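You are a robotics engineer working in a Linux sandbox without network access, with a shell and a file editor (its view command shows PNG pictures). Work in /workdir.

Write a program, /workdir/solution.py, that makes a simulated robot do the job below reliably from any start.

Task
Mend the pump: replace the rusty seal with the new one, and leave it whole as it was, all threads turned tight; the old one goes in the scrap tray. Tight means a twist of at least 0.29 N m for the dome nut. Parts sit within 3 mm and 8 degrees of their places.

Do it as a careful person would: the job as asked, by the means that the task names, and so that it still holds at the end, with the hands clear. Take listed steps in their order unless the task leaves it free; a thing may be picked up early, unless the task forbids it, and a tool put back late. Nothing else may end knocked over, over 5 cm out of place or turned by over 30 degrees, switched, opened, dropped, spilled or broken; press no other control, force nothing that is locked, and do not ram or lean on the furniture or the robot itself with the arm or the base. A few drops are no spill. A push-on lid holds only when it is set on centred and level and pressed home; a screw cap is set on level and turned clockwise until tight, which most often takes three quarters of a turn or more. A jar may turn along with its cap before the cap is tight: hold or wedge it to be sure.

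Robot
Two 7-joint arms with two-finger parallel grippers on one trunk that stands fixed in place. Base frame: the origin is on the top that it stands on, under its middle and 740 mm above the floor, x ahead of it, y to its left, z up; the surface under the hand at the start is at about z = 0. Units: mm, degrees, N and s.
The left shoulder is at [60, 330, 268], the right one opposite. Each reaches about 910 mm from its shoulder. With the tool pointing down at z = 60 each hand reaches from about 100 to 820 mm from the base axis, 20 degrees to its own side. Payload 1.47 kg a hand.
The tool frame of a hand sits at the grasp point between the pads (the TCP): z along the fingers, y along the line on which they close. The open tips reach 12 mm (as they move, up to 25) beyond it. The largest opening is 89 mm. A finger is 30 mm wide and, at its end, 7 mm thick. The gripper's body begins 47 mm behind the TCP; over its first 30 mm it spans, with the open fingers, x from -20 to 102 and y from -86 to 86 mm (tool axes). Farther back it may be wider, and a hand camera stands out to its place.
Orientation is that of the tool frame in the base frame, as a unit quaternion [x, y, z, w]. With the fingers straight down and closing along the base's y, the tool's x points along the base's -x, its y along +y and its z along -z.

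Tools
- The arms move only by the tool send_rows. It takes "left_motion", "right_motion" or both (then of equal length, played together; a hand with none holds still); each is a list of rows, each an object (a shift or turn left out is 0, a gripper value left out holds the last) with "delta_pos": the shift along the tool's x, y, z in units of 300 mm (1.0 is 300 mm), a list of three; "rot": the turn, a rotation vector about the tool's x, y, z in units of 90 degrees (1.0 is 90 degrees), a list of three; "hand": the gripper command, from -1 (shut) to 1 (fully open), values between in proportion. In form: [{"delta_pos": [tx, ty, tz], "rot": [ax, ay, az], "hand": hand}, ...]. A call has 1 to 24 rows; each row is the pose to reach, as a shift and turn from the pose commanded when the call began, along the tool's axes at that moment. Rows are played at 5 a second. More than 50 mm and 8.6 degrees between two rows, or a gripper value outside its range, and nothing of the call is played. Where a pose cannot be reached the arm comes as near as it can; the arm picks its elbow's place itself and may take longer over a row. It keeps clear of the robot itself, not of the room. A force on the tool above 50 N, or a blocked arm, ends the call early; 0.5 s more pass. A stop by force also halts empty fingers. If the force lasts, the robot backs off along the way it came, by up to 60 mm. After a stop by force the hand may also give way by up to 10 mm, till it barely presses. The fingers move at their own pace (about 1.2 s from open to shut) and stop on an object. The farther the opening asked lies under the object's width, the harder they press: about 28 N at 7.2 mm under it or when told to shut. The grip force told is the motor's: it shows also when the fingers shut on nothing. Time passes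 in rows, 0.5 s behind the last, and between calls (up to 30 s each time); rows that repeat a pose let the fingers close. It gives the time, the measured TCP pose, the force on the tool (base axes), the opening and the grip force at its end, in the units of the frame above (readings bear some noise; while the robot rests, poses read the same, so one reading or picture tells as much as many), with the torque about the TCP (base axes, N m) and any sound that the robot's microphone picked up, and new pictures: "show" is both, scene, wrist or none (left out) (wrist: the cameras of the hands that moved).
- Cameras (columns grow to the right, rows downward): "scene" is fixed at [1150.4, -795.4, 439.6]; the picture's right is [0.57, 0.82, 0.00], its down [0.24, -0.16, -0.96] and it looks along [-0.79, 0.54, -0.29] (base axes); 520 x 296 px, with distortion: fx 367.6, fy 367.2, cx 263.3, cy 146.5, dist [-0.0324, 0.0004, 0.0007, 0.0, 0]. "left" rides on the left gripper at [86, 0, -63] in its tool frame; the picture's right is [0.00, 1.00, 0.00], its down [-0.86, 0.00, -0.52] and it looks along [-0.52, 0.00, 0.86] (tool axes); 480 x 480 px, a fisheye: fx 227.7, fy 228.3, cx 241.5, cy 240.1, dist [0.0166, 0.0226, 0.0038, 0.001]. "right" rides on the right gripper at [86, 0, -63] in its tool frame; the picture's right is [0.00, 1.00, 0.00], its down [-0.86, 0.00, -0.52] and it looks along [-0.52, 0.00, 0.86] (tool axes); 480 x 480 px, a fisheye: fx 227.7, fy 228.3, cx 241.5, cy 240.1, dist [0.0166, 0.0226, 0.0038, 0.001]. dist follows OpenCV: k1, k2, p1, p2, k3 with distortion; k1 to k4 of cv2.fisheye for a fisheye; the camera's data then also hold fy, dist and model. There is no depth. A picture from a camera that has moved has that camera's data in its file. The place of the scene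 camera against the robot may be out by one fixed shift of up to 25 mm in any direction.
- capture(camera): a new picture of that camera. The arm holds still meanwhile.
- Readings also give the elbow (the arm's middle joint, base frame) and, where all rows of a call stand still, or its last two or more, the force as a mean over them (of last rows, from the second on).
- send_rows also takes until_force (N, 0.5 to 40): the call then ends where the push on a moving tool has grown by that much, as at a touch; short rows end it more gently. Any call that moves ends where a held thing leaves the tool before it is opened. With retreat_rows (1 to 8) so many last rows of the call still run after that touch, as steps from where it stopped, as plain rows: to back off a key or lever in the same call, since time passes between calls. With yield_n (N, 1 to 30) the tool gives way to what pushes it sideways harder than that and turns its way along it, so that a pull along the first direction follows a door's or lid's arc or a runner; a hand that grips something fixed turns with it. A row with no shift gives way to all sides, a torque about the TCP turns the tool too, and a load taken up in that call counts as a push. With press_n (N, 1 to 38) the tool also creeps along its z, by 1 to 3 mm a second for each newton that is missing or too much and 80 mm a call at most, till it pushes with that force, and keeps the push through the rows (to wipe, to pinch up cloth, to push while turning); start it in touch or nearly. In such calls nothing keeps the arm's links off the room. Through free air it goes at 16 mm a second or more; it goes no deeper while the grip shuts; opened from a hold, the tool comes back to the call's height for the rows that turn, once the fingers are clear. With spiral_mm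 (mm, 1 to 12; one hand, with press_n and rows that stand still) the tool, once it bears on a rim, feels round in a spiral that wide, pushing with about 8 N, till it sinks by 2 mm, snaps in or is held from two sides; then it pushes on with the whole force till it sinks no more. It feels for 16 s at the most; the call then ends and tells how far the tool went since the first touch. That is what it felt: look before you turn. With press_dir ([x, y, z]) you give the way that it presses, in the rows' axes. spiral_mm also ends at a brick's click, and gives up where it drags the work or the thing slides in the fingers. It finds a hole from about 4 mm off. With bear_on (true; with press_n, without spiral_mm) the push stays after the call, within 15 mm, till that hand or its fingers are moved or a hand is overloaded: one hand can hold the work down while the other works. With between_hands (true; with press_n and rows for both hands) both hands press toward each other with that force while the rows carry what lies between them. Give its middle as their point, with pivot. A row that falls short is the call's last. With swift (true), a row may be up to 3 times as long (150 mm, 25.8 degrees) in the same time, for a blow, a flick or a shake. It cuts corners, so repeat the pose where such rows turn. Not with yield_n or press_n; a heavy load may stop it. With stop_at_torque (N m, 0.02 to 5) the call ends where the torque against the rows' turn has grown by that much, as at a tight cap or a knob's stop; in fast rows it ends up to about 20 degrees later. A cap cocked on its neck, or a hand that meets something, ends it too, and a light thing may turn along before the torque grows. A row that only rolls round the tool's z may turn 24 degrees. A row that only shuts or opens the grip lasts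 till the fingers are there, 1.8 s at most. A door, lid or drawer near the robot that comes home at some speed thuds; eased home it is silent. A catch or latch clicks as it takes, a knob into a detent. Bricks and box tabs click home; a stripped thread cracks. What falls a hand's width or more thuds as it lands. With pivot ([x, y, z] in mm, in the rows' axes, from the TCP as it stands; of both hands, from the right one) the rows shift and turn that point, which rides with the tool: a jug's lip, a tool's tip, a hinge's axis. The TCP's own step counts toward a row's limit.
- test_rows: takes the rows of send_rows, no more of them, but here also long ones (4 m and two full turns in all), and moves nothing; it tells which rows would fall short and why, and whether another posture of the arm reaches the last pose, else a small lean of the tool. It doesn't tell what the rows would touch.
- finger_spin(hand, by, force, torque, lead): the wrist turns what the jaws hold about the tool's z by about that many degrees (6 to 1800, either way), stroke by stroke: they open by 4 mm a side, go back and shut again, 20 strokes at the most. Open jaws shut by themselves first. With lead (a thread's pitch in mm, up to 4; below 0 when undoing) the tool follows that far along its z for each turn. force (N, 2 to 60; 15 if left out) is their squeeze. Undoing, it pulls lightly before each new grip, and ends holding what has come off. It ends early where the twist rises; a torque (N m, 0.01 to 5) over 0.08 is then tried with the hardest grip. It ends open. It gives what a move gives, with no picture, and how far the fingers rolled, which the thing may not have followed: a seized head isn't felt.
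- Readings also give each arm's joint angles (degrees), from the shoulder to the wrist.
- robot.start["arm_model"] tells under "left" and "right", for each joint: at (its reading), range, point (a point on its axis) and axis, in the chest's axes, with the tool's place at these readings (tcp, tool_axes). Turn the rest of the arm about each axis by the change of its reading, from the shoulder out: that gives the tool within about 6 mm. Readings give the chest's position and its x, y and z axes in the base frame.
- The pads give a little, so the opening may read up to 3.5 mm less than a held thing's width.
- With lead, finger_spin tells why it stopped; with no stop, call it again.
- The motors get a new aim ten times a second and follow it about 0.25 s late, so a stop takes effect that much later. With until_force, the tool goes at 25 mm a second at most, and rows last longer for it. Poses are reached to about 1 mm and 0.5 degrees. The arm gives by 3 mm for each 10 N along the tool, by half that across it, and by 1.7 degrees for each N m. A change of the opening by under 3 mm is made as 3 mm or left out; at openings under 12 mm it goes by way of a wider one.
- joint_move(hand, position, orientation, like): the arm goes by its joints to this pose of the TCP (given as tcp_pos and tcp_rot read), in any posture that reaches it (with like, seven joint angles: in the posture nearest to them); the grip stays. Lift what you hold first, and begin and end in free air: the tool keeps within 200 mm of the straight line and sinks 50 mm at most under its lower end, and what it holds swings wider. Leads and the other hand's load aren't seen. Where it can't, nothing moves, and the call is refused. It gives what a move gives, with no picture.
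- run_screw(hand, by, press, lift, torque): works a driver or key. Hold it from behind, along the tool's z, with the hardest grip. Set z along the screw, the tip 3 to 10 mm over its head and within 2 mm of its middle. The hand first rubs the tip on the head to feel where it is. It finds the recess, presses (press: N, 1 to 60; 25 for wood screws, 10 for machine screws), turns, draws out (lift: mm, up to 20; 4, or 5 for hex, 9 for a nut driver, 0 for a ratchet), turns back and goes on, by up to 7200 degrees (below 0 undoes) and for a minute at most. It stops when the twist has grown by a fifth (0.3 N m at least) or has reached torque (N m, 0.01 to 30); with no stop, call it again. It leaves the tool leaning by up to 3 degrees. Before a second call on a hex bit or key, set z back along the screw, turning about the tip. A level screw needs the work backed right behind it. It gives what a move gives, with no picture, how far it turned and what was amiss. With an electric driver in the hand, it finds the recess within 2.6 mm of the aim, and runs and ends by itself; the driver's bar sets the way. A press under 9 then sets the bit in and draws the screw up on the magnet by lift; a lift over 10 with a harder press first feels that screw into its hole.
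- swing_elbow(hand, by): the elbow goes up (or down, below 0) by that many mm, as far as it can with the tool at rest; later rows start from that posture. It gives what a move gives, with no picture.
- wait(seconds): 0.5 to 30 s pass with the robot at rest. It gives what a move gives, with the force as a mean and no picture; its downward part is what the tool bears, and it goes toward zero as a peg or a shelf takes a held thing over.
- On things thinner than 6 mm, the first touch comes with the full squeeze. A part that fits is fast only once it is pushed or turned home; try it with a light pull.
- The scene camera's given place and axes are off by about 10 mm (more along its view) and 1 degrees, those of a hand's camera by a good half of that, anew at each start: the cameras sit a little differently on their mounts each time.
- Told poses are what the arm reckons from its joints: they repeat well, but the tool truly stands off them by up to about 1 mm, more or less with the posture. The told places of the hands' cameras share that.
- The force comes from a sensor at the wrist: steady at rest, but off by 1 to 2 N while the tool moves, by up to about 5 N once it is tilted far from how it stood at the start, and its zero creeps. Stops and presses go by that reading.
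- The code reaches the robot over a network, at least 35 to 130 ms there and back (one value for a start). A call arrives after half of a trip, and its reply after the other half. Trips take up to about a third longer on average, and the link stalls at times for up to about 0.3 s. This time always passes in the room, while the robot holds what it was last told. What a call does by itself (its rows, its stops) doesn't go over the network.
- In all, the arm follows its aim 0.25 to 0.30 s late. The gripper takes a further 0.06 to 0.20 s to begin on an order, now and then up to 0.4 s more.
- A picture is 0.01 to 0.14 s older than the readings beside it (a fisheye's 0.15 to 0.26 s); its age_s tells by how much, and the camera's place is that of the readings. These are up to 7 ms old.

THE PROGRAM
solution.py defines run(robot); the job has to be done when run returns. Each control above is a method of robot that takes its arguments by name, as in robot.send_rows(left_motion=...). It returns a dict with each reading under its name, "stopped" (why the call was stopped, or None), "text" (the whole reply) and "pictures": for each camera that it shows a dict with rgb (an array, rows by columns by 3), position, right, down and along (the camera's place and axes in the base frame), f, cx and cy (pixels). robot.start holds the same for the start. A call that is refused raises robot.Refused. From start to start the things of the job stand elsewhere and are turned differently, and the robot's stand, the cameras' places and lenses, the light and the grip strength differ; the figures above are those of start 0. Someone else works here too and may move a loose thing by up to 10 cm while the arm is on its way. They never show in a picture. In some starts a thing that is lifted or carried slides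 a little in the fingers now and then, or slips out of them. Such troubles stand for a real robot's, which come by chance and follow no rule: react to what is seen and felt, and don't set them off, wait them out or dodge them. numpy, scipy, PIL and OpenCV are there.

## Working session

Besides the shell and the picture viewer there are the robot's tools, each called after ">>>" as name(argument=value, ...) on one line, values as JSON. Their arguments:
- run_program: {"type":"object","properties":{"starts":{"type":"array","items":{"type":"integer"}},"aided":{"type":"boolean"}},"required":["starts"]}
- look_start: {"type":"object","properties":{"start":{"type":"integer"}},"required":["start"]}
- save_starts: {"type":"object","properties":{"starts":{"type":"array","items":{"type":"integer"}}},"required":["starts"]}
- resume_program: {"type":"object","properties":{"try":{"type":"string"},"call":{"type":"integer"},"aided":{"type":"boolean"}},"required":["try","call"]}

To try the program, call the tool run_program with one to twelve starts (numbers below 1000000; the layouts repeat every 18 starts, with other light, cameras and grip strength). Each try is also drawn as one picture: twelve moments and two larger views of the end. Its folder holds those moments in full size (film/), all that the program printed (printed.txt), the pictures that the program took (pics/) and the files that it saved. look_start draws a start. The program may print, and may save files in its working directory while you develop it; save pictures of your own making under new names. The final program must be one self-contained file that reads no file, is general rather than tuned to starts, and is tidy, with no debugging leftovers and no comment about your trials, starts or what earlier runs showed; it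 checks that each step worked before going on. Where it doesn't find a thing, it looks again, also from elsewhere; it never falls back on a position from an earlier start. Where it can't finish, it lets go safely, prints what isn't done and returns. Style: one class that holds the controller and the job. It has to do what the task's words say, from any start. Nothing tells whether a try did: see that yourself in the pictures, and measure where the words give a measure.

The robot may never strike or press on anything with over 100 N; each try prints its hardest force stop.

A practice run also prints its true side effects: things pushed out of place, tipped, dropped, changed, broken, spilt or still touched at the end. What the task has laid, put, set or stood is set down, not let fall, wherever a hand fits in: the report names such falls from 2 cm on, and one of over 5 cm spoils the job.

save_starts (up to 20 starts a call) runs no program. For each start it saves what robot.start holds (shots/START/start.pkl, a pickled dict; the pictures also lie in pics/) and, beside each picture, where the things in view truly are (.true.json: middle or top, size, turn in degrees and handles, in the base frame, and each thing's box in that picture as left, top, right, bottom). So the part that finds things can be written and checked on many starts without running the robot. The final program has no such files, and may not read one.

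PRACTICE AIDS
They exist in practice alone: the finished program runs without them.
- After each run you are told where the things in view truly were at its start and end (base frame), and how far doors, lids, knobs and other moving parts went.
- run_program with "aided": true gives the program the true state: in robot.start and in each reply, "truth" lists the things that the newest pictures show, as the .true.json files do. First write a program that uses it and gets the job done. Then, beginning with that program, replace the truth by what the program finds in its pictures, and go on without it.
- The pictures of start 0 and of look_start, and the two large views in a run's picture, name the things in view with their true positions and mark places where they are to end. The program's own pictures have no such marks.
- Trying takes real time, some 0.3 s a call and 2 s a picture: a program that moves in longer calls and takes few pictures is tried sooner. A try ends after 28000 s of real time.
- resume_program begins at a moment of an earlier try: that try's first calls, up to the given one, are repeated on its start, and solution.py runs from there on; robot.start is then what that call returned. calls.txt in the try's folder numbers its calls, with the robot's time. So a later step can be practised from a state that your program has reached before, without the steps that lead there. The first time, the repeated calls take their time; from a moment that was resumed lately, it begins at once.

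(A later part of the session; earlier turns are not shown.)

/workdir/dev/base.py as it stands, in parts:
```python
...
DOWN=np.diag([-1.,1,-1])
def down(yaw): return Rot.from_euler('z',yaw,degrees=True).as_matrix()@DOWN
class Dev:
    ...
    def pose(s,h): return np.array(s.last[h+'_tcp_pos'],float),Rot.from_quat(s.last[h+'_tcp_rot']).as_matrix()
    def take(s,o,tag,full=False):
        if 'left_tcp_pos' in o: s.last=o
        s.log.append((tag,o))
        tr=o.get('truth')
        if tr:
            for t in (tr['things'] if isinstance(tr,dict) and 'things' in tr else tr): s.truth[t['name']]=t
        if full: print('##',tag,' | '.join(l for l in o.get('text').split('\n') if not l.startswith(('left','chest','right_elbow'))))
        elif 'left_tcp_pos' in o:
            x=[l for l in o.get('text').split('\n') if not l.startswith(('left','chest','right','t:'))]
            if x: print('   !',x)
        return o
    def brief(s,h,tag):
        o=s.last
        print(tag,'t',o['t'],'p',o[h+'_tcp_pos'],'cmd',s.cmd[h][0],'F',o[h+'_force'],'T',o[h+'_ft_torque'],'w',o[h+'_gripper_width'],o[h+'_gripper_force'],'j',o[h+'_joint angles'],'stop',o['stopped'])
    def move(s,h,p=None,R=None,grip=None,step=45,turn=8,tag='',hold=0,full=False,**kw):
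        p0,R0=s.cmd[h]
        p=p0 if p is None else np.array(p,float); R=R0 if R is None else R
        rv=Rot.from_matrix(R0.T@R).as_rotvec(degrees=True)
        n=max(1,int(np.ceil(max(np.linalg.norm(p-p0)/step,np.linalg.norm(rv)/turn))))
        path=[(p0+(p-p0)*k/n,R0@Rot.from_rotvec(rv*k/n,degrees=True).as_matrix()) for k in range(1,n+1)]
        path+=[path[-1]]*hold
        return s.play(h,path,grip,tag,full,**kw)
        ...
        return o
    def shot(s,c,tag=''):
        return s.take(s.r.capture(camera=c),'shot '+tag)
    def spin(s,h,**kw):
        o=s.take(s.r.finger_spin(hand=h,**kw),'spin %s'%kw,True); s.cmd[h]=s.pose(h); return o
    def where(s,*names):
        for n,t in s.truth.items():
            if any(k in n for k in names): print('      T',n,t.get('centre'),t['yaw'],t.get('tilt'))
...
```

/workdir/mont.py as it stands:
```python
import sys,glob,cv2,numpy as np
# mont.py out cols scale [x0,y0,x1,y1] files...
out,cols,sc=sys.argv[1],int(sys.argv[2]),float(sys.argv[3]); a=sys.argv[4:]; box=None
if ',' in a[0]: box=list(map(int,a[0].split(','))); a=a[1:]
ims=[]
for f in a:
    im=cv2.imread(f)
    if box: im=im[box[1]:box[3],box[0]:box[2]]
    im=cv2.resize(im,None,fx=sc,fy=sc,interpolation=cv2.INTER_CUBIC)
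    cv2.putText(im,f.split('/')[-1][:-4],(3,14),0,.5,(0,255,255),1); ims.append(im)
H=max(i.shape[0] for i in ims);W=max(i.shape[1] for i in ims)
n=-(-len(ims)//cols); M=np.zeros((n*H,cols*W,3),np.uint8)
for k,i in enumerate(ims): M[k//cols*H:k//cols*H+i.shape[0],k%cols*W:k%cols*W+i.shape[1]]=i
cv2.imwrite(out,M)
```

```bash
cd /workdir; cut -c1-135 runs/006_start0/printed.txt
```

```text
 t 233.0 p [388.6, -247.1, 147.1] cmd [ 389. -247.  147.] F [0.1, 0.3, 0.2] T [-0.05, 0.01, 0.01] w 75.3 0.1 j [19.9, -18.7, -5.7, 150.
 t 234.2 p [388.7, -247.0, 147.2] cmd [ 389. -247.  147.] F [0.2, 0.3, 0.1] T [-0.05, 0.03, 0.01] w 75.3 0.0 j [20.0, -18.7, -5.7, 150.
grip imp t 236.2 p [389.4, -246.7, 147.3] cmd [ 389. -247.  147.] F [2.2, 2.8, 0.0] T [-0.04, 0.05, -0.01] w 56.2 27.4 j [20.0, -18.7, 
lift imp t 237.4 p [389.4, -246.7, 147.3] cmd [ 389.33 -246.58  147.  ] F [0.6, 0.4, 0.0] T [-0.02, -0.02, 0.04] w 56.2 27.7 j [20.0, -
lift imp t 238.6 p [389.4, -246.7, 147.3] cmd [ 389.42 -246.52  147.  ] F [0.7, 0.1, 0.0] T [0.01, 0.0, 0.04] w 56.2 27.3 j [20.0, -18.
lift imp t 240.6 p [389.4, -246.7, 147.3] cmd [ 389.52 -246.51  148.  ] F [1.9, 0.7, -2.9] T [-0.04, 0.03, 0.0] w 56.2 27.3 j [20.0, -1
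lift imp t 241.9 p [389.4, -246.7, 147.4] cmd [ 389.81 -246.4   149.  ] F [2.9, 0.8, -5.7] T [-0.01, -0.02, 0.01] w 56.2 28.0 j [20.0, 
      T impeller [389.0, -247.0, 133.0] 135.0 0
lift imp t 243.2 p [389.4, -246.7, 147.4] cmd [ 390.25 -246.28  150.  ] F [2.2, -1.4, -7.3] T [-0.02, -0.06, 0.03] w 56.2 27.2 j [20.0,
lift imp t 244.4 p [389.4, -246.6, 147.4] cmd [ 390.57 -246.49  151.  ] F [-1.9, 0.1, -10.7] T [-0.04, -0.02, -0.01] w 56.2 28.1 j [19.
lift imp t 245.6 p [389.4, -246.6, 147.4] cmd [ 390.29 -246.48  152.  ] F [-0.5, 0.5, -13.5] T [-0.01, 0.01, 0.0] w 56.2 27.8 j [19.9, 
lift imp t 246.8 p [389.5, -246.7, 147.4] cmd [ 390.21 -246.4   153.  ] F [1.0, 0.9, -16.3] T [-0.02, 0.0, -0.01] w 56.2 27.2 j [19.9, 
      T impeller [389.0, -247.0, 133.0] 135.0 0
lift imp t 248.1 p [389.4, -246.7, 147.5] cmd [ 390.36 -246.27  154.  ] F [2.3, 1.2, -18.5] T [-0.02, 0.01, 0.01] w 56.2 27.8 j [19.9, 
lift imp t 249.3 p [389.1, -246.6, 148.3] cmd [ 390.71 -246.09  155.  ] F [2.2, 1.1, -19.1] T [-0.03, 0.04, 0.0] w 56.2 27.9 j [19.9, -
lift imp t 250.6 p [389.0, -246.5, 148.7] cmd [ 391.04 -245.92  156.  ] F [1.5, -1.8, -19.2] T [-0.06, 0.0, 0.0] w 56.2 28.0 j [19.9, -
lift imp t 251.8 p [389.1, -246.4, 149.1] cmd [ 391.26 -246.19  157.  ] F [1.8, -2.0, -19.6] T [-0.06, 0.02, 0.0] w 56.2 27.8 j [19.9, 
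      T impeller [389.0, -247.0, 135.0] 135.0 0
lift imp t 253.1 p [389.1, -246.7, 150.5] cmd [ 391.53 -246.49  158.  ] F [-0.7, 0.5, -21.7] T [-0.02, 0.05, -0.01] w 56.2 27.5 j [19.9
lift imp t 254.3 p [389.2, -246.6, 151.5] cmd [ 391.43 -246.42  159.  ] F [-0.7, 0.7, -21.4] T [-0.04, 0.04, 0.01] w 56.2 27.2 j [19.9,
lift imp t 255.5 p [389.2, -246.6, 151.5] cmd [ 391.32 -246.31  160.  ] F [-0.7, 0.7, -21.5] T [-0.04, 0.04, 0.0] w 56.2 27.2 j [19.9, 
lift imp t 256.7 p [389.3, -246.6, 152.8] cmd [ 391.22 -246.21  161.  ] F [-0.6, 0.7, -21.6] T [-0.04, 0.04, 0.0] w 56.2 27.6 j [19.9, 
      T impeller [389.0, -248.0, 138.0] 135.0 0
lift imp t 258.0 p [389.1, -246.6, 154.1] cmd [ 391.13 -246.1   162.  ] F [1.6, -1.6, -22.0] T [-0.1, 0.01, -0.02] w 56.2 27.6 j [19.9,
lift imp t 259.2 p [389.2, -246.6, 155.4] cmd [ 391.37 -246.34  163.  ] F [-0.3, 0.7, -21.8] T [-0.06, 0.04, 0.01] w 56.2 28.1 j [19.9,
lift imp t 260.5 p [389.3, -246.7, 156.5] cmd [ 391.32 -246.24  164.  ] F [-0.4, 0.7, -21.9] T [-0.03, 0.04, 0.01] w 56.2 27.1 j [19.9,
lift imp t 261.7 p [391.4, -247.5, 166.9] cmd [ 391.26 -246.13  165.  ] F [-5.8, -4.6, -3.2] T [-0.13, 0.13, 0.01] w 56.2 27.8 j [19.7,
      T impeller [391.0, -248.0, 153.0] 135.0 0
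lift imp t 263.0 p [391.4, -247.6, 168.6] cmd [ 390.39 -246.82  166.  ] F [-3.5, -2.7, -3.1] T [-0.1, 0.12, 0.01] w 56.2 27.3 j [19.7, 
lift imp t 264.2 p [391.4, -247.6, 171.2] cmd [ 389.87 -247.23  167.  ] F [-1.5, -2.0, -2.3] T [-0.12, 0.07, 0.0] w 56.2 27.7 j [19.7, 
      T impeller [391.0, -248.0, 157.0] 135.0 0
      T rusty seal [389.0, -247.0, 115.0] 135.0 0
```

View /workdir/tmp.png

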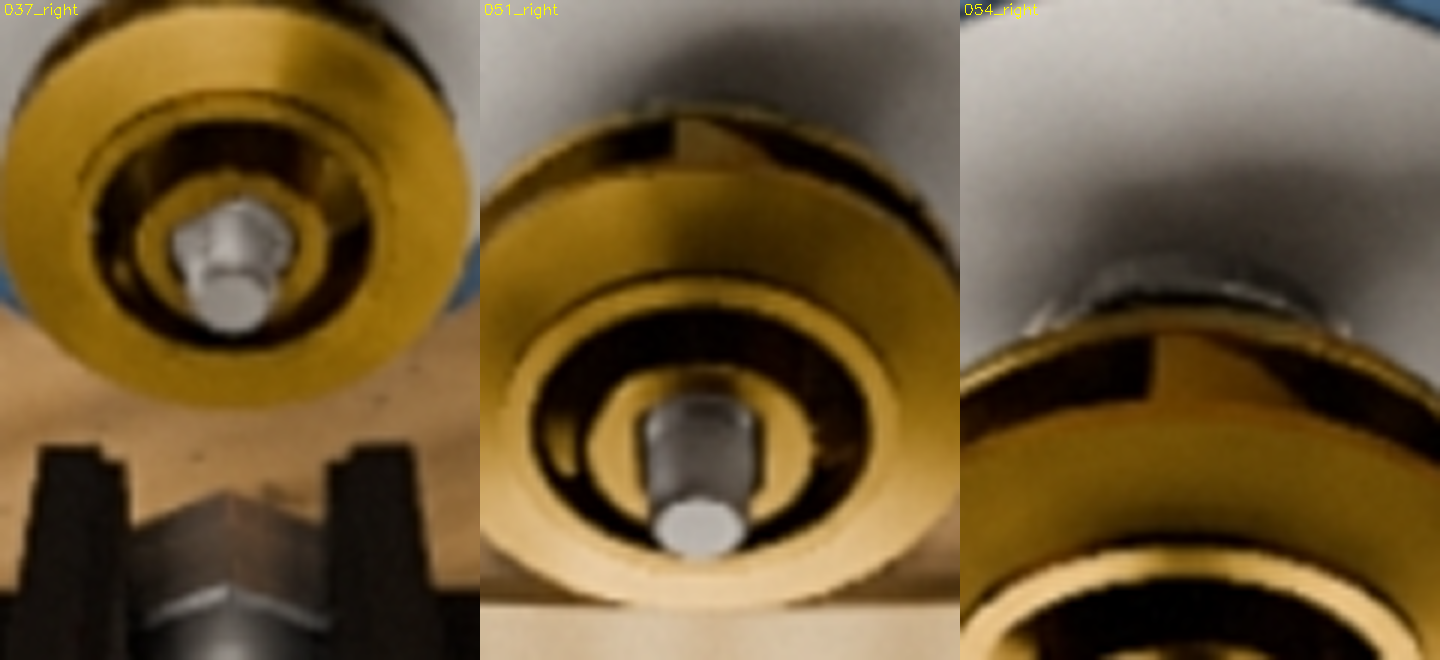

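```bash
cd /workdir; python3 - <<'E'
s=open('dev/base.py').read()
s=s.replace("""print(tag,'t',o['t'],'p',o[h+'_tcp_pos'],'cmd',s.cmd[h][0],'F',o[h+'_force'],'T',o[h+'_ft_torque'],'w',o[h+'_gripper_width'],o[h+'_gripper_force'],'j',o[h+'_joint angles'],'stop',o['stopped'])""",
"""if tag: print(tag,o[h+'_tcp_pos'],'c',s.cmd[h][0].round(1),'F',o[h+'_force'],'T',o[h+'_ft_torque'],'w',o[h+'_gripper_width'],(o['stopped'] or '')[20:70])""")
open('dev/base.py','w').write(s)
E
tail -3 runs/006_start0/calls.txt
cat > dev/e6.py <<'E'
def exp(d):
    h='right'; c=np.array([389.2,-246.7]); Y=down(135)
    def at(xy,z): return [xy[0],xy[1],z]
    def creep(n,dz,tag):
        for k in range(n):
            F=np.array(d.last[h+'_force'])
            d.move(h,d.cmd[h][0]+[F[0]*.12,F[1]*.12,dz],tag=tag,hold=2)
    d.move(h,at(c,200),Y,tag='up',step=5); d.shot(h); d.where('imp')
    d.move(h,at(c,178),Y,tag='over',hold=2)
    creep(8,-2.5,'ins'); d.shot(h); d.where('imp')
    creep(8,-1.5,'ins'); d.shot(h); d.where('imp')
    creep(5,-1.5,'ins'); d.shot(h); d.where('imp')
    d.move(h,d.pose(h)[0],tag='relax',hold=2); d.shot(h); d.where('imp')
    creep(11,2,'out'); d.shot(h); d.where('imp')
    d.move(h,at(c,200),Y,tag='up',step=5); d.shot(h); d.where('imp')
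    B=np.array([330.,-20])
    d.move(h,at(B,200),Y,tag='carry'); d.move(h,at(B,36),Y,tag='down')
    d.move(h,at(B,18),Y,tag='touch',until_force=3,step=2); d.shot(h); d.where('imp')
    d.move(h,grip=80,hold=3,tag='open'); d.move(h,at(B,70),tag='up'); d.shot(h); d.where('imp')
    d.move(h,at(B,200),grip=55); d.move(h,at(c,200)); d.move(h,at(c,170)); d.shot(h)
    d.move(h,at(c,131.5),hold=2); d.shot(h); d.move(h,grip=0,hold=3,tag='grip seal'); d.shot(h)
    creep(14,1.5,'seal out'); d.shot(h); d.where('rusty')
E
cat dev/base.py dev/e6.py > solution.py
```

```text
68 263.0 s send_rows
69 264.2 s send_rows
70 264.3 s capture
```

>>> resume_program(try="006_start0", call=69, aided=true)

```text
start 0: the program ran to its end; ended at 345 s after 73 calls; force stops 0; side effects: pump seal worn is still touched; picture: runs/007_start0/film.png
truly, at the start (base frame, mm): new seal middle [390.0, -75.0, 9.0], turned -23.0 degrees; impeller middle [389.0, -247.0, 133.0], turned 135.0 degrees; dome nut middle [389.0, -247.0, 152.0], turned 135.0 degrees; rusty seal middle [389.0, -247.0, 115.0], turned 135.0 degrees; scrap tray top [537.0, -481.0, 4.0], turned 135.0 degrees; leaflet middle [340.0, -646.0, 133.0], turned 136.0 degrees; spares board middle [198.0, -85.0, 6.0], turned 135.0 degrees; coolant pump middle [389.0, -247.0, 76.0], turned 135.0 degrees
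truly, at the end (base frame, mm): new seal middle [390.0, -75.0, 9.0], turned -23.0 degrees; impeller middle [326.0, -21.0, 9.0], turned 135.0 degrees; dome nut middle [237.0, -63.0, 22.0], turned -45.0 degrees; rusty seal middle [389.0, -247.0, 137.0], turned 135.0 degrees; scrap tray top [537.0, -481.0, 4.0], turned 135.0 degrees; coolant pump middle [389.0, -247.0, 76.0], turned 135.0 degrees; spares board middle [195.0, -87.0, 6.0], turned 135.0 degrees; pump spanner middle [665.0, -340.0, 25.0], turned 166.0 degrees; scrap tray middle [537.0, -481.0, 14.0], turned 135.0 degrees; spanner rest middle [665.0, -340.0, 11.0], turned 166.0 degrees; leaflet middle [340.0, -646.0, 133.0], turned 136.0 degrees
2 
      T impeller [388.0, -248.0, 182.0] 135.0 0
carry [328.9, -20.8, 196.6] c [330. -20. 200.] F [0.3, 0.1, -1.7] T [-0.03, 0.04, 0.01] w 56.2 
down [327.2, -19.0, 33.0] c [330. -20.  36.] F [0.1, 0.0, -1.6] T [-0.02, 0.02, 0.0] w 56.2 
   ! ["stopped in row 5 (right hand): the force on the tool changed by as much as was asked; the commanded pose now lies on the row's line, as far along as the tool got"]
touch [327.1, -19.1, 26.1] c [327.1 -19.1  26.1] F [0.2, 0.0, 0.4] T [-0.08, 0.08, 0.01] w 56.2 ght hand): the force on the tool changed by as muc
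      T impeller [327.0, -20.0, 12.0] 135.0 0
open [327.3, -18.8, 26.9] c [327.1 -19.1  26.1] F [0.9, 0.6, 2.0] T [-0.08, 0.07, 0.0] w 80.0 
up [329.8, -21.0, 69.5] c [330. -20.  70.] F [0.1, 0.3, -0.1] T [-0.07, 0.03, -0.01] w 79.6 
      T impeller [326.0, -21.0, 9.0] 135.0 0
grip seal [389.2, -246.6, 132.6] c [ 389.2 -246.7  131.5] F [1.9, 2.0, 0.3] T [-0.01, -0.01, 0.0] w 32.8 
seal out [389.2, -246.6, 132.6] c [ 389.4 -246.5  133. ] F [1.1, 0.5, -2.3] T [-0.02, -0.04, 0.01] w 32.8 
seal out [389.2, -246.6, 132.6] c [ 389.6 -246.4  134.5] F [3.3, 0.8, -7.4] T [0.04, -0.06, 0.01] w 32.8 
seal out [389.2, -246.7, 132.7] c [ 390.  -246.3  136. ] F [4.2, 1.1, -9.5] T [0.01, -0.07, 0.01] w 32.8 
seal out [389.1, -246.7, 132.8] c [ 390.5 -246.2  137.5] F [3.2, 3.0, -10.8] T [0.04, -0.08, -0.02] w 32.8 
seal out [389.0, -246.6, 133.3] c [ 390.8 -245.8  139. ] F [4.0, 1.6, -13.6] T [0.03, -0.08, -0.01] w 32.8 
seal out [389.1, -246.6, 134.8] c [ 391.3 -245.6  140.5] F [4.4, 1.4, -13.8] T [0.02, -0.08, -0.01] w 32.8 
seal out [389.7, -246.7, 137.9] c [ 391.9 -245.5  142. ] F [-2.6, -0.3, -12.1] T [-0.01, 0.08, -0.01] w 32.8 
seal out [389.7, -246.5, 139.1] c [ 391.5 -245.5  143.5] F [-2.1, 0.2, -12.9] T [-0.03, 0.05, 0.0] w 32.8 
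seal out [389.7, -246.5, 140.7] c [ 391.3 -245.5  145. ] F [-2.3, 0.1, -13.2] T [0.0, 0.02, 0.0] w 32.8 
seal out [389.6, -246.2, 142.5] c [ 391.  -245.5  146.5] F [-0.2, -2.4, -13.0] T [-0.06, 0.03, -0.02] w 32.8 
seal out [389.8, -246.3, 144.9] c [ 391.  -245.7  148. ] F [-2.8, -1.0, -10.7] T [-0.09, 0.06, -0.01] w 32.8 
seal out [389.6, -246.1, 150.5] c [ 390.7 -245.9  149.5] F [-5.0, -1.4, -2.3] T [-0.01, 0.08, -0.01] w 32.8 
seal out [389.7, -246.3, 153.3] c [ 390.1 -246.   151. ] F [-4.2, 0.0, -1.9] T [-0.05, 0.11, 0.0] w 32.8 
seal out [389.8, -246.2, 154.7] c [ 389.5 -246.   152.5] F [-4.2, 1.1, -1.7] T [0.01, 0.12, -0.01] w 32.8 
      T rusty seal [389.0, -247.0, 137.0] 135.0 0
```

```bash
cd /workdir; cut -c1-150 runs/007_start0/printed.txt; ls runs/007_start0/pics/*png
```

```text
up [387.8, -246.1, 196.4] c [ 389.2 -246.7  200. ] F [0.3, 0.2, -1.7] T [-0.04, 0.06, 0.0] w 56.2 
      T impeller [387.0, -247.0, 182.0] 135.0 0
over [387.3, -246.3, 174.0] c [ 389.2 -246.7  178. ] F [0.2, 0.4, -1.5] T [-0.04, 0.03, -0.01] w 56.2 
ins [388.0, -246.4, 171.2] c [ 389.2 -246.7  175.5] F [0.6, 0.8, -1.9] T [-0.04, 0.02, 0.01] w 56.2 
ins [387.7, -246.4, 168.8] c [ 389.3 -246.6  173. ] F [0.3, 0.4, -1.8] T [-0.05, 0.02, 0.01] w 56.2 
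ins [387.9, -246.4, 166.0] c [ 389.3 -246.5  170.5] F [0.2, 0.3, -1.7] T [-0.04, 0.03, 0.0] w 56.2 
ins [388.1, -246.5, 164.1] c [ 389.4 -246.5  168. ] F [0.8, 0.2, -0.8] T [-0.08, 0.01, 0.0] w 56.2 
ins [389.1, -246.5, 163.0] c [ 389.5 -246.4  165.5] F [2.6, -0.5, 1.7] T [-0.1, -0.06, 0.0] w 56.2 
ins [389.2, -246.5, 161.7] c [ 389.8 -246.5  163. ] F [1.6, -1.9, 4.2] T [-0.1, 0.01, 0.01] w 56.2 
ins [389.3, -246.4, 160.7] c [ 390.  -246.7  160.5] F [0.2, -0.5, 8.1] T [-0.1, 0.04, 0.01] w 56.2 
ins [389.4, -246.5, 159.4] c [ 390.  -246.8  158. ] F [0.5, -0.5, 8.8] T [-0.07, 0.07, 0.0] w 56.2 
      T impeller [389.0, -247.0, 145.0] 135.0 0
ins [389.5, -246.5, 159.1] c [ 390.  -246.9  156.5] F [-3.5, 0.3, 13.0] T [-0.06, 0.14, -0.01] w 56.2 
ins [389.5, -246.5, 158.9] c [ 389.6 -246.8  155. ] F [-2.8, -1.3, 14.5] T [-0.1, 0.11, -0.01] w 56.2 
ins [389.4, -246.4, 156.9] c [ 389.3 -247.   153.5] F [-3.1, -1.8, 15.2] T [-0.08, 0.12, 0.0] w 56.2 
ins [389.4, -246.3, 156.8] c [ 388.9 -247.2  152. ] F [-4.3, -1.5, 17.1] T [-0.14, 0.14, -0.01] w 56.2 
ins [389.4, -246.4, 156.7] c [ 388.4 -247.4  150.5] F [-3.6, -1.7, 19.8] T [-0.11, 0.1, 0.0] w 56.2 
ins [389.5, -246.6, 156.0] c [ 388.  -247.6  149. ] F [-3.9, -2.1, 20.6] T [-0.1, 0.13, -0.02] w 56.2 
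ins [389.5, -246.7, 154.5] c [ 387.5 -247.8  147.5] F [-3.0, -0.1, 20.1] T [-0.04, 0.1, 0.0] w 56.2 
ins [389.2, -246.7, 153.0] c [ 387.1 -247.8  146. ] F [-0.7, -1.3, 19.5] T [-0.07, 0.05, -0.01] w 56.2 
      T impeller [389.0, -247.0, 139.0] 135.0 1
ins [389.3, -246.6, 151.7] c [ 387.1 -248.   144.5] F [-0.5, -1.1, 19.5] T [-0.1, 0.04, 0.0] w 56.2 
ins [389.4, -246.8, 149.9] c [ 387.  -248.1  143. ] F [-2.3, 0.2, 19.7] T [-0.05, 0.07, 0.01] w 56.2 
ins [389.4, -246.7, 148.2] c [ 386.7 -248.1  141.5] F [-0.9, -1.3, 19.5] T [-0.09, 0.04, 0.01] w 56.2 
ins [389.4, -246.8, 147.3] c [ 386.6 -248.3  140. ] F [-0.2, 0.7, 19.5] T [-0.07, 0.0, 0.0] w 56.2 
ins [389.4, -246.8, 147.1] c [ 386.6 -248.2  138.5] F [-1.0, 0.5, 21.6] T [-0.07, 0.06, 0.01] w 56.2 
      T impeller [389.0, -248.0, 133.0] 135.0 1
relax [389.5, -246.8, 147.1] c [ 389.4 -246.8  147.1] F [-0.2, -0.5, 7.9] T [-0.03, -0.06, 0.02] w 56.2 
      T impeller [389.0, -248.0, 133.0] 135.0 1
out [389.5, -246.8, 147.1] c [ 389.4 -246.9  149.1] F [2.2, 0.2, 3.4] T [-0.03, -0.09, 0.01] w 56.2 
out [389.5, -246.8, 147.1] c [ 389.6 -246.8  151.1] F [4.8, 0.8, -1.3] T [-0.04, -0.15, -0.01] w 56.2 
out [389.5, -246.8, 147.1] c [ 390.2 -246.7  153.1] F [5.8, -0.5, -4.8] T [-0.03, -0.16, 0.0] w 56.2 
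out [389.5, -246.8, 147.1] c [ 390.9 -246.8  155.1] F [6.1, 1.6, -8.6] T [-0.03, -0.17, -0.01] w 56.2 
out [389.5, -246.8, 147.1] c [ 391.6 -246.6  157.1] F [7.3, 0.3, -12.2] T [-0.05, -0.14, 0.0] w 56.2 
out [389.5, -246.8, 147.2] c [ 392.5 -246.6  159.1] F [7.5, 2.2, -15.8] T [-0.02, -0.12, 0.01] w 56.2 
out [389.4, -246.9, 147.3] c [ 393.4 -246.3  161.1] F [6.0, 2.2, -18.4] T [0.0, -0.14, -0.01] w 56.2 
out [389.4, -246.8, 147.4] c [ 394.1 -246.   163.1] F [6.9, 0.7, -21.8] T [0.0, -0.14, -0.02] w 56.2 
out [389.3, -246.7, 147.9] c [ 395.  -246.   165.1] F [6.6, 2.8, -24.3] T [0.01, -0.15, -0.01] w 56.2 
out [389.6, -246.4, 149.5] c [ 395.8 -245.6  167.1] F [4.0, 2.1, -23.6] T [-0.01, -0.08, 0.0] w 56.2 
out [389.4, -246.6, 152.0] c [ 396.2 -245.4  169.1] F [3.8, 1.6, -23.5] T [0.01, -0.05, -0.01] w 56.2 
      T impeller [389.0, -247.0, 138.0] 135.0 1
up [387.8, -246.8, 195.4] c [ 389.2 -246.7  200. ] F [0.2, 0.2, -1.7] T [-0.04, 0.03, 0.0] w 56.2 
      T impeller [388.0, -248.0, 182.0] 135.0 0
carry [328.9, -20.8, 196.6] c [330. -20. 200.] F [0.3, 0.1, -1.7] T [-0.03, 0.04, 0.01] w 56.2 
down [327.2, -19.0, 33.0] c [330. -20.  36.] F [0.1, 0.0, -1.6] T [-0.02, 0.02, 0.0] w 56.2 
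   ! ["stopped in row 5 (right hand): the force on the tool changed by as much as was asked; the commanded pose now lies on the row's line, as far alo
touch [327.1, -19.1, 26.1] c [327.1 -19.1  26.1] F [0.2, 0.0, 0.4] T [-0.08, 0.08, 0.01] w 56.2 ght hand): the force on the tool changed by as muc
      T impeller [327.0, -20.0, 12.0] 135.0 0
open [327.3, -18.8, 26.9] c [327.1 -19.1  26.1] F [0.9, 0.6, 2.0] T [-0.08, 0.07, 0.0] w 80.0 
up [329.8, -21.0, 69.5] c [330. -20.  70.] F [0.1, 0.3, -0.1] T [-0.07, 0.03, -0.01] w 79.6 
      T impeller [326.0, -21.0, 9.0] 135.0 0
grip seal [389.2, -246.6, 132.6] c [ 389.2 -246.7  131.5] F [1.9, 2.0, 0.3] T [-0.01, -0.01, 0.0] w 32.8 
seal out [389.2, -246.6, 132.6] c [ 389.4 -246.5  133. ] F [1.1, 0.5, -2.3] T [-0.02, -0.04, 0.01] w 32.8 
seal out [389.2, -246.6, 132.6] c [ 389.6 -246.4  134.5] F [3.3, 0.8, -7.4] T [0.04, -0.06, 0.01] w 32.8 
seal out [389.2, -246.7, 132.7] c [ 390.  -246.3  136. ] F [4.2, 1.1, -9.5] T [0.01, -0.07, 0.01] w 32.8 
seal out [389.1, -246.7, 132.8] c [ 390.5 -246.2  137.5] F [3.2, 3.0, -10.8] T [0.04, -0.08, -0.02] w 32.8 
seal out [389.0, -246.6, 133.3] c [ 390.8 -245.8  139. ] F [4.0, 1.6, -13.6] T [0.03, -0.08, -0.01] w 32.8 
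seal out [389.1, -246.6, 134.8] c [ 391.3 -245.6  140.5] F [4.4, 1.4, -13.8] T [0.02, -0.08, -0.01] w 32.8 
seal out [389.7, -246.7, 137.9] c [ 391.9 -245.5  142. ] F [-2.6, -0.3, -12.1] T [-0.01, 0.08, -0.01] w 32.8 
seal out [389.7, -246.5, 139.1] c [ 391.5 -245.5  143.5] F [-2.1, 0.2, -12.9] T [-0.03, 0.05, 0.0] w 32.8 
seal out [389.7, -246.5, 140.7] c [ 391.3 -245.5  145. ] F [-2.3, 0.1, -13.2] T [0.0, 0.02, 0.0] w 32.8 
seal out [389.6, -246.2, 142.5] c [ 391.  -245.5  146.5] F [-0.2, -2.4, -13.0] T [-0.06, 0.03, -0.02] w 32.8 
seal out [389.8, -246.3, 144.9] c [ 391.  -245.7  148. ] F [-2.8, -1.0, -10.7] T [-0.09, 0.06, -0.01] w 32.8 
seal out [389.6, -246.1, 150.5] c [ 390.7 -245.9  149.5] F [-5.0, -1.4, -2.3] T [-0.01, 0.08, -0.01] w 32.8 
seal out [389.7, -246.3, 153.3] c [ 390.1 -246.   151. ] F [-4.2, 0.0, -1.9] T [-0.05, 0.11, 0.0] w 32.8 
seal out [389.8, -246.2, 154.7] c [ 389.5 -246.   152.5] F [-4.2, 1.1, -1.7] T [0.01, 0.12, -0.01] w 32.8 
      T rusty seal [389.0, -247.0, 137.0] 135.0 0
runs/007_start0/pics/088_right.png
runs/007_start0/pics/099_right.png
runs/007_start0/pics/109_right.png
runs/007_start0/pics/115_right.png
runs/007_start0/pics/117_right.png
runs/007_start0/pics/130_right.png
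runs/007_start0/pics/132_right.png
runs/007_start0/pics/137_right.png
runs/007_start0/pics/140_right.png
runs/007_start0/pics/144_right.png
runs/007_start0/pics/146_right.png
runs/007_start0/pics/148_right.png
runs/007_start0/pics/164_right.png
```

```bash
cd /workdir; python3 mont.py tmp.png 3 2.4 140,160,340,380 runs/007_start0/pics/{088,140,144,146,148,164}_right.png
```

```text
(no output)
```

View /workdir/tmp.png

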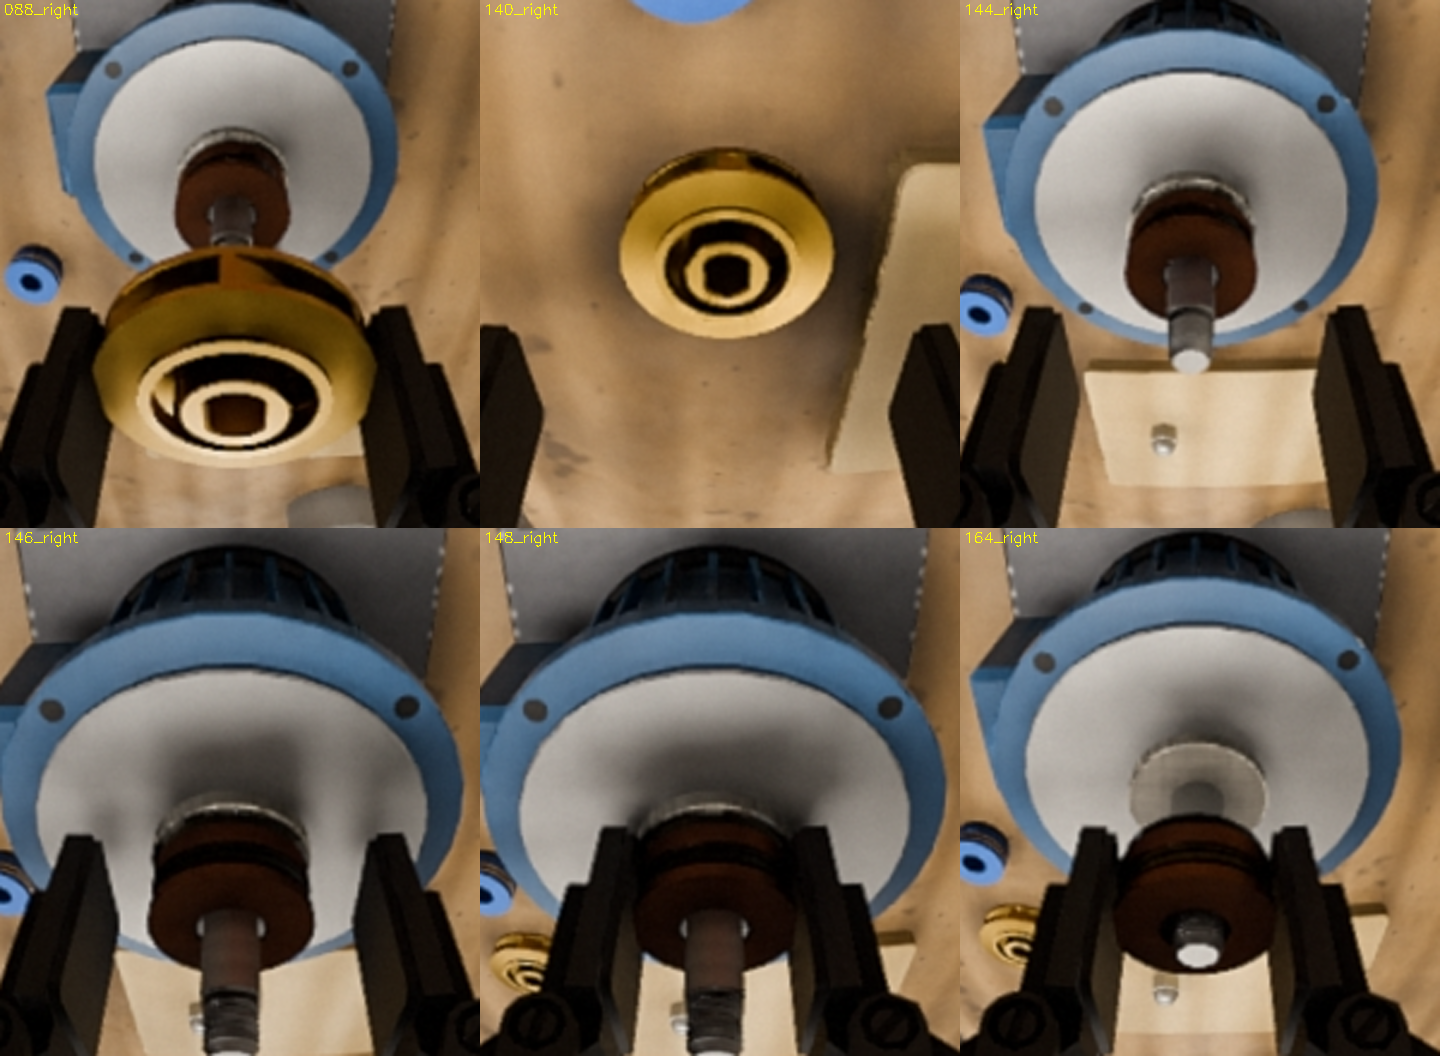

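```bash
cd /workdir; python3 - <<'E'
s=open('dev/base.py').read()
s=s.replace("    def shot(s","""    def goto(s,h,p,R=None,tag='',**kw):
        s.move(h,p,R,hold=1,**kw)
        for k in range(3):
            q,Q=s.pose(h)
            if np.linalg.norm(q-p)<.4 : break
            s.cmd[h]=(q,Q); s.move(h,p,R,hold=1)
        s.brief(h,tag)
    def shot(s""")
s=s.replace("if x: print('   !',x)","x=[l[:90] for l in x if 'changed by as much' not in l]\n            if x: print('   !',x)")
open('dev/base.py','w').write(s)
E
tail -2 runs/007_start0/calls.txt
cat > dev/e7.py <<'E'
def exp(d):
    h='right'; c=np.array([389.2,-246.7]); Y=down(135)
    def at(xy,z): return np.array([xy[0],xy[1],z])
    def creep(n,dz,tag):
        for k in range(n):
            F=np.array(d.last[h+'_force'])
            d.move(h,d.cmd[h][0]+[F[0]*.12,F[1]*.12,dz],tag=tag,hold=2)
    d.goto(h,at(c,200),Y,tag='up',step=5); d.shot(h)
    T=np.array([537.,-481])
    d.move(h,at(T,200),Y,tag='carry'); d.shot(h); d.move(h,at(T,42),Y,tag='down')
    d.move(h,at(T,22),Y,tag='touch',until_force=3,step=2); d.shot(h); d.where('rusty')
    d.move(h,d.cmd[h][0]+[0,0,.8]); d.move(h,grip=45,hold=3,tag='open'); d.move(h,at(T,90),tag='up'); d.shot(h); d.where('rusty','tray')
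    d.move(h,at(T,260))
    h='left'; Y=down(-45); S=np.array([390.,-75])
    d.move(h,at(S,250),Y,tag='left',grip=60); print(d.last['left_joint angles']); d.shot(h)
    d.move(h,at(S,80),Y); d.shot(h)
    d.goto(h,at(S,27),Y,tag='low'); d.move(h,grip=0,hold=3,tag='grip'); d.shot(h)
    d.move(h,at(S,200),Y); d.move(h,at(c,200),Y); d.goto(h,at(c,183),Y,tag='over'); print(d.last['left_joint angles']); d.shot(h); d.where('new')
    creep(10,-2.5,'ins'); d.shot(h); d.where('new')
    creep(14,-2.5,'ins'); d.shot(h); d.where('new')
E
cat dev/base.py dev/e7.py > solution.py
```

```text
141 345.0 s send_rows
142 345.1 s capture
```

>>> resume_program(try="007_start0", call=141, aided=true)

```text
start 0: the program ran to its end; ended at 404 s after 52 calls; force stops 0; side effects: pump seal is still touched; picture: runs/008_start0/film.png
truly, at the start (base frame, mm): new seal middle [390.0, -75.0, 9.0], turned -23.0 degrees; impeller middle [389.0, -247.0, 133.0], turned 135.0 degrees; dome nut middle [389.0, -247.0, 152.0], turned 135.0 degrees; rusty seal middle [389.0, -247.0, 115.0], turned 135.0 degrees; scrap tray top [537.0, -481.0, 4.0], turned 135.0 degrees; leaflet middle [340.0, -646.0, 133.0], turned 136.0 degrees; spares board middle [198.0, -85.0, 6.0], turned 135.0 degrees; coolant pump middle [389.0, -247.0, 76.0], turned 135.0 degrees
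truly, at the end (base frame, mm): new seal middle [389.0, -247.0, 121.0], turned -18.0 degrees; impeller middle [326.0, -21.0, 9.0], turned 135.0 degrees; rusty seal middle [536.0, -482.0, 13.0], turned 135.0 degrees; scrap tray top [537.0, -481.0, 4.0], turned 135.0 degrees; coolant pump middle [389.0, -247.0, 76.0], turned 135.0 degrees; scrap tray middle [537.0, -481.0, 14.0], turned 135.0 degrees; spares board middle [195.0, -87.0, 6.0], turned 135.0 degrees; pump spanner middle [665.0, -340.0, 25.0], turned 166.0 degrees; leaflet middle [340.0, -646.0, 133.0], turned 136.0 degrees; spanner rest middle [665.0, -340.0, 11.0], turned 166.0 degrees
246.2, 181.1] c [ 389.2 -246.7  180.5] F [0.3, -0.4, -0.7] T [0.03, 0.04, 0.01] w 33.5 
ins [389.6, -246.3, 178.8] c [ 389.3 -246.8  178. ] F [0.5, -0.2, -1.1] T [-0.01, 0.06, 0.01] w 33.5 
ins [389.4, -246.3, 176.2] c [ 389.3 -246.8  175.5] F [0.4, -0.7, -0.3] T [0.08, 0.05, 0.01] w 33.5 
ins [390.2, -246.7, 173.5] c [ 389.4 -246.9  173. ] F [0.3, -0.2, -0.6] T [-0.01, 0.04, 0.01] w 33.5 
ins [390.2, -246.7, 170.0] c [ 389.4 -246.9  170.5] F [0.5, -0.2, -0.5] T [0.0, 0.06, 0.01] w 33.5 
ins [389.7, -247.5, 167.7] c [ 389.5 -246.9  168. ] F [0.4, -0.1, -0.4] T [-0.01, 0.05, 0.02] w 33.5 
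ins [389.0, -247.4, 167.1] c [ 389.5 -246.9  165.5] F [-1.3, 0.1, 2.4] T [0.03, 0.09, 0.02] w 33.5 
ins [388.6, -247.4, 166.7] c [ 389.4 -246.9  163. ] F [-2.1, 1.1, 5.0] T [0.08, 0.12, 0.01] w 33.5 
ins [388.5, -247.4, 164.5] c [ 389.1 -246.8  160.5] F [-1.6, 1.6, 5.1] T [0.0, 0.14, 0.0] w 33.5 
ins [388.5, -247.4, 164.5] c [ 388.9 -246.6  158. ] F [-2.5, 2.9, 7.7] T [0.03, 0.12, 0.01] w 33.5 
      T new seal [389.0, -248.0, 147.0] -23.0 0
ins [388.4, -247.4, 162.6] c [ 388.6 -246.3  155.5] F [-2.4, 3.2, 9.0] T [0.02, 0.14, 0.02] w 33.5 
ins [388.4, -247.4, 162.6] c [ 388.3 -245.9  153. ] F [-1.9, 2.8, 11.0] T [0.04, 0.1, 0.01] w 33.5 
ins [388.7, -247.4, 160.8] c [ 388.1 -245.5  150.5] F [-2.7, 2.1, 12.8] T [0.09, 0.12, 0.02] w 33.5 
ins [388.7, -247.4, 160.3] c [ 387.8 -245.3  148. ] F [-2.0, 1.7, 14.3] T [0.05, 0.09, -0.01] w 33.5 
ins [388.8, -247.8, 158.0] c [ 387.6 -245.1  145.5] F [-1.1, 0.7, 13.8] T [0.01, 0.09, -0.04] w 33.1 
ins [388.8, -247.6, 156.4] c [ 387.4 -245.   143. ] F [-0.2, 0.2, 14.6] T [0.03, 0.13, 0.0] w 33.1 
ins [388.9, -247.7, 154.4] c [ 387.4 -245.   140.5] F [-1.2, 0.9, 15.7] T [0.05, 0.04, 0.02] w 33.1 
ins [388.7, -247.5, 152.3] c [ 387.3 -244.9  138. ] F [-1.1, 1.4, 15.8] T [0.01, 0.1, 0.02] w 33.1 
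ins [388.9, -247.8, 149.4] c [ 387.1 -244.7  135.5] F [-0.9, 1.4, 15.6] T [0.01, 0.11, 0.01] w 33.1 
ins [388.8, -247.7, 147.3] c [ 387.  -244.5  133. ] F [-1.5, 1.3, 15.9] T [0.03, 0.02, 0.01] w 33.1 
ins [388.6, -247.7, 143.8] c [ 386.8 -244.4  130.5] F [0.1, -0.4, 15.1] T [-0.04, 0.0, 0.02] w 33.1 
ins [389.0, -247.6, 141.4] c [ 386.8 -244.4  128. ] F [-1.2, 1.4, 15.8] T [0.05, 0.09, 0.02] w 33.1 
ins [388.7, -247.6, 138.9] c [ 386.7 -244.3  125.5] F [0.4, -0.8, 15.2] T [0.01, 0.03, 0.02] w 33.1 
ins [388.9, -247.6, 136.6] c [ 386.8 -244.3  123. ] F [0.3, -1.0, 15.0] T [0.02, 0.0, 0.02] w 33.1 
      T new seal [389.0, -247.0, 121.0] -18.0 0
```

```bash
cd /workdir; cut -c1-150 runs/008_start0/printed.txt; ls runs/008_start0/pics/*png | xargs -n1 basename | tr '\n' ' '; tail -2 runs/008_start0/calls.txt
```

```text
up [388.9, -246.7, 199.4] c [ 389.2 -246.7  200. ] F [0.1, 0.1, -0.4] T [-0.02, 0.02, 0.0] w 32.8 
carry [536.1, -481.4, 200.2] c [ 537. -481.  200.] F [-0.1, 0.2, -0.4] T [-0.04, 0.0, 0.0] w 32.8 
down [536.2, -481.7, 41.5] c [ 537. -481.   42.] F [0.0, 0.4, -0.6] T [-0.07, 0.02, 0.0] w 32.8 
touch [536.5, -481.1, 30.8] c [ 536.5 -481.1   30.8] F [0.2, 0.2, 0.4] T [-0.05, 0.01, 0.0] w 32.8 ght hand): the force on the tool changed by as muc
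      T rusty seal [536.0, -482.0, 13.0] 135.0 0
open [536.5, -481.1, 31.5] c [ 536.5 -481.1   31.6] F [-0.1, 0.1, 0.1] T [-0.02, 0.0, -0.01] w 45.2 
up [536.1, -480.9, 89.3] c [ 537. -481.   90.] F [0.2, 0.3, 0.0] T [-0.05, 0.04, 0.0] w 45.2 
      T rusty seal [536.0, -482.0, 13.0] 135.0 0
      T scrap tray [537.0, -481.0, 14.0] 135.0 0
left [390.1, -75.1, 250.0] c [390. -75. 250.] F [0.5, -0.6, -0.3] T [0.06, 0.05, 0.01] w 60.1 
[52.7, 9.5, -1.9, 101.7, 0.1, 69.0, -174.1]
low [389.8, -74.7, 26.9] c [390. -75.  27.] F [0.5, -0.1, -0.3] T [-0.01, 0.06, 0.01] w 60.1 
grip [389.8, -74.7, 26.9] c [390. -75.  27.] F [0.7, -0.1, 0.4] T [-0.01, 0.07, 0.0] w 33.5 
over [389.4, -246.6, 183.1] c [ 389.2 -246.7  183. ] F [0.4, -0.2, -1.0] T [0.0, 0.05, 0.01] w 33.5 
[57.2, 42.9, 5.2, 62.8, -3.9, 74.6, -163.0]
      T new seal [390.0, -246.0, 165.0] -23.0 0
ins [389.5, -246.2, 181.1] c [ 389.2 -246.7  180.5] F [0.3, -0.4, -0.7] T [0.03, 0.04, 0.01] w 33.5 
ins [389.6, -246.3, 178.8] c [ 389.3 -246.8  178. ] F [0.5, -0.2, -1.1] T [-0.01, 0.06, 0.01] w 33.5 
ins [389.4, -246.3, 176.2] c [ 389.3 -246.8  175.5] F [0.4, -0.7, -0.3] T [0.08, 0.05, 0.01] w 33.5 
ins [390.2, -246.7, 173.5] c [ 389.4 -246.9  173. ] F [0.3, -0.2, -0.6] T [-0.01, 0.04, 0.01] w 33.5 
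ins [390.2, -246.7, 170.0] c [ 389.4 -246.9  170.5] F [0.5, -0.2, -0.5] T [0.0, 0.06, 0.01] w 33.5 
ins [389.7, -247.5, 167.7] c [ 389.5 -246.9  168. ] F [0.4, -0.1, -0.4] T [-0.01, 0.05, 0.02] w 33.5 
ins [389.0, -247.4, 167.1] c [ 389.5 -246.9  165.5] F [-1.3, 0.1, 2.4] T [0.03, 0.09, 0.02] w 33.5 
ins [388.6, -247.4, 166.7] c [ 389.4 -246.9  163. ] F [-2.1, 1.1, 5.0] T [0.08, 0.12, 0.01] w 33.5 
ins [388.5, -247.4, 164.5] c [ 389.1 -246.8  160.5] F [-1.6, 1.6, 5.1] T [0.0, 0.14, 0.0] w 33.5 
ins [388.5, -247.4, 164.5] c [ 388.9 -246.6  158. ] F [-2.5, 2.9, 7.7] T [0.03, 0.12, 0.01] w 33.5 
      T new seal [389.0, -248.0, 147.0] -23.0 0
ins [388.4, -247.4, 162.6] c [ 388.6 -246.3  155.5] F [-2.4, 3.2, 9.0] T [0.02, 0.14, 0.02] w 33.5 
ins [388.4, -247.4, 162.6] c [ 388.3 -245.9  153. ] F [-1.9, 2.8, 11.0] T [0.04, 0.1, 0.01] w 33.5 
ins [388.7, -247.4, 160.8] c [ 388.1 -245.5  150.5] F [-2.7, 2.1, 12.8] T [0.09, 0.12, 0.02] w 33.5 
ins [388.7, -247.4, 160.3] c [ 387.8 -245.3  148. ] F [-2.0, 1.7, 14.3] T [0.05, 0.09, -0.01] w 33.5 
ins [388.8, -247.8, 158.0] c [ 387.6 -245.1  145.5] F [-1.1, 0.7, 13.8] T [0.01, 0.09, -0.04] w 33.1 
ins [388.8, -247.6, 156.4] c [ 387.4 -245.   143. ] F [-0.2, 0.2, 14.6] T [0.03, 0.13, 0.0] w 33.1 
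ins [388.9, -247.7, 154.4] c [ 387.4 -245.   140.5] F [-1.2, 0.9, 15.7] T [0.05, 0.04, 0.02] w 33.1 
ins [388.7, -247.5, 152.3] c [ 387.3 -244.9  138. ] F [-1.1, 1.4, 15.8] T [0.01, 0.1, 0.02] w 33.1 
ins [388.9, -247.8, 149.4] c [ 387.1 -244.7  135.5] F [-0.9, 1.4, 15.6] T [0.01, 0.11, 0.01] w 33.1 
ins [388.8, -247.7, 147.3] c [ 387.  -244.5  133. ] F [-1.5, 1.3, 15.9] T [0.03, 0.02, 0.01] w 33.1 
ins [388.6, -247.7, 143.8] c [ 386.8 -244.4  130.5] F [0.1, -0.4, 15.1] T [-0.04, 0.0, 0.02] w 33.1 
ins [389.0, -247.6, 141.4] c [ 386.8 -244.4  128. ] F [-1.2, 1.4, 15.8] T [0.05, 0.09, 0.02] w 33.1 
ins [388.7, -247.6, 138.9] c [ 386.7 -244.3  125.5] F [0.4, -0.8, 15.2] T [0.01, 0.03, 0.02] w 33.1 
ins [388.9, -247.6, 136.6] c [ 386.8 -244.3  123. ] F [0.3, -1.0, 15.0] T [0.02, 0.0, 0.02] w 33.1 
      T new seal [389.0, -247.0, 121.0] -18.0 0
170_right.png 172_right.png 175_right.png 180_right.png 183_left.png 185_left.png 188_left.png 192_left.png 204_left.png 220_left.png 192 404.3 s send_rows
193 404.4 s capture
```

```bash
cd /workdir; cat > dev/e8.py <<'E'
def exp(d):
    h='left'; c=np.array([389.2,-246.7]); Y=down(135)
    def at(xy,z): return np.array([xy[0],xy[1],z])
    def creep(n,dz,tag):
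        for k in range(n):
            F=np.array(d.last[h+'_force'])
            d.move(h,d.cmd[h][0]+[F[0]*.12,F[1]*.12,dz],tag=tag,hold=2)
    d.move(h,hold=10,press_n=30,tag='press',full=True); d.shot(h); d.where('new')
    d.move(h,hold=2,tag='rest')
    d.move(h,grip=50,hold=3,tag='open'); d.move(h,at(c,200)); d.shot(h); d.where('new')
    d.move(h,[300,150,300],down(0))
    h='right'; B=np.array([326.,-21])
    d.move(h,at(B,260),Y,grip=80); d.move(h,at(B,80),Y); d.goto(h,at(B,24),Y,tag='low'); d.move(h,grip=0,hold=3,tag='grip'); d.shot(h)
    d.move(h,at(B,200),Y); Y2=down(135+40); d.move(h,at(c,200),Y2); d.goto(h,at(c,180),Y2,tag='over'); d.shot(h); d.where('imp')
    d.move(h,at(c,160),Y2,until_force=4,step=2,tag='touch'); d.shot(h); d.where('imp')
    d.move(h,R=down(135-40),turn=4,press_n=5,stop_at_torque=.15,tag='seek',full=True); d.shot(h); d.where('imp')
    print(Rot.from_matrix(d.pose(h)[1]@DOWN).as_euler('xyz',degrees=True))
    d.move(h,hold=15,press_n=32,tag='press',full=True); d.shot(h); d.where('imp')
    d.move(h,hold=15,press_n=32,tag='press',full=True); d.shot(h); d.where('imp')
    d.move(h,grip=75,hold=3,tag='open'); d.move(h,at(c,200),Y); d.shot(h); d.where('imp')
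    A=np.array([237.,-63])
    d.move(h,at(A,200),Y,grip=40); d.move(h,at(A,80),Y); d.shot(h); d.goto(h,at(A,38.5),Y,tag='low'); d.move(h,grip=0,hold=3,tag='grip'); d.shot(h)
    d.move(h,at(A,200),Y); d.move(h,at(c,200),Y); d.goto(h,at(c,183),Y,tag='over'); d.shot(h); d.where('nut')
    d.move(h,at(c,168),Y,until_force=4,step=1,tag='touch'); d.shot(h); d.where('nut')
    for k in range(3):
        o=d.spin(h,by=900,force=30,torque=.4,lead=1.5); d.shot(h); d.where('nut','imp')
        if 'stopped:' in o['text']: break
E
cat dev/base.py dev/e8.py > solution.py
```

```text
(no output)
```

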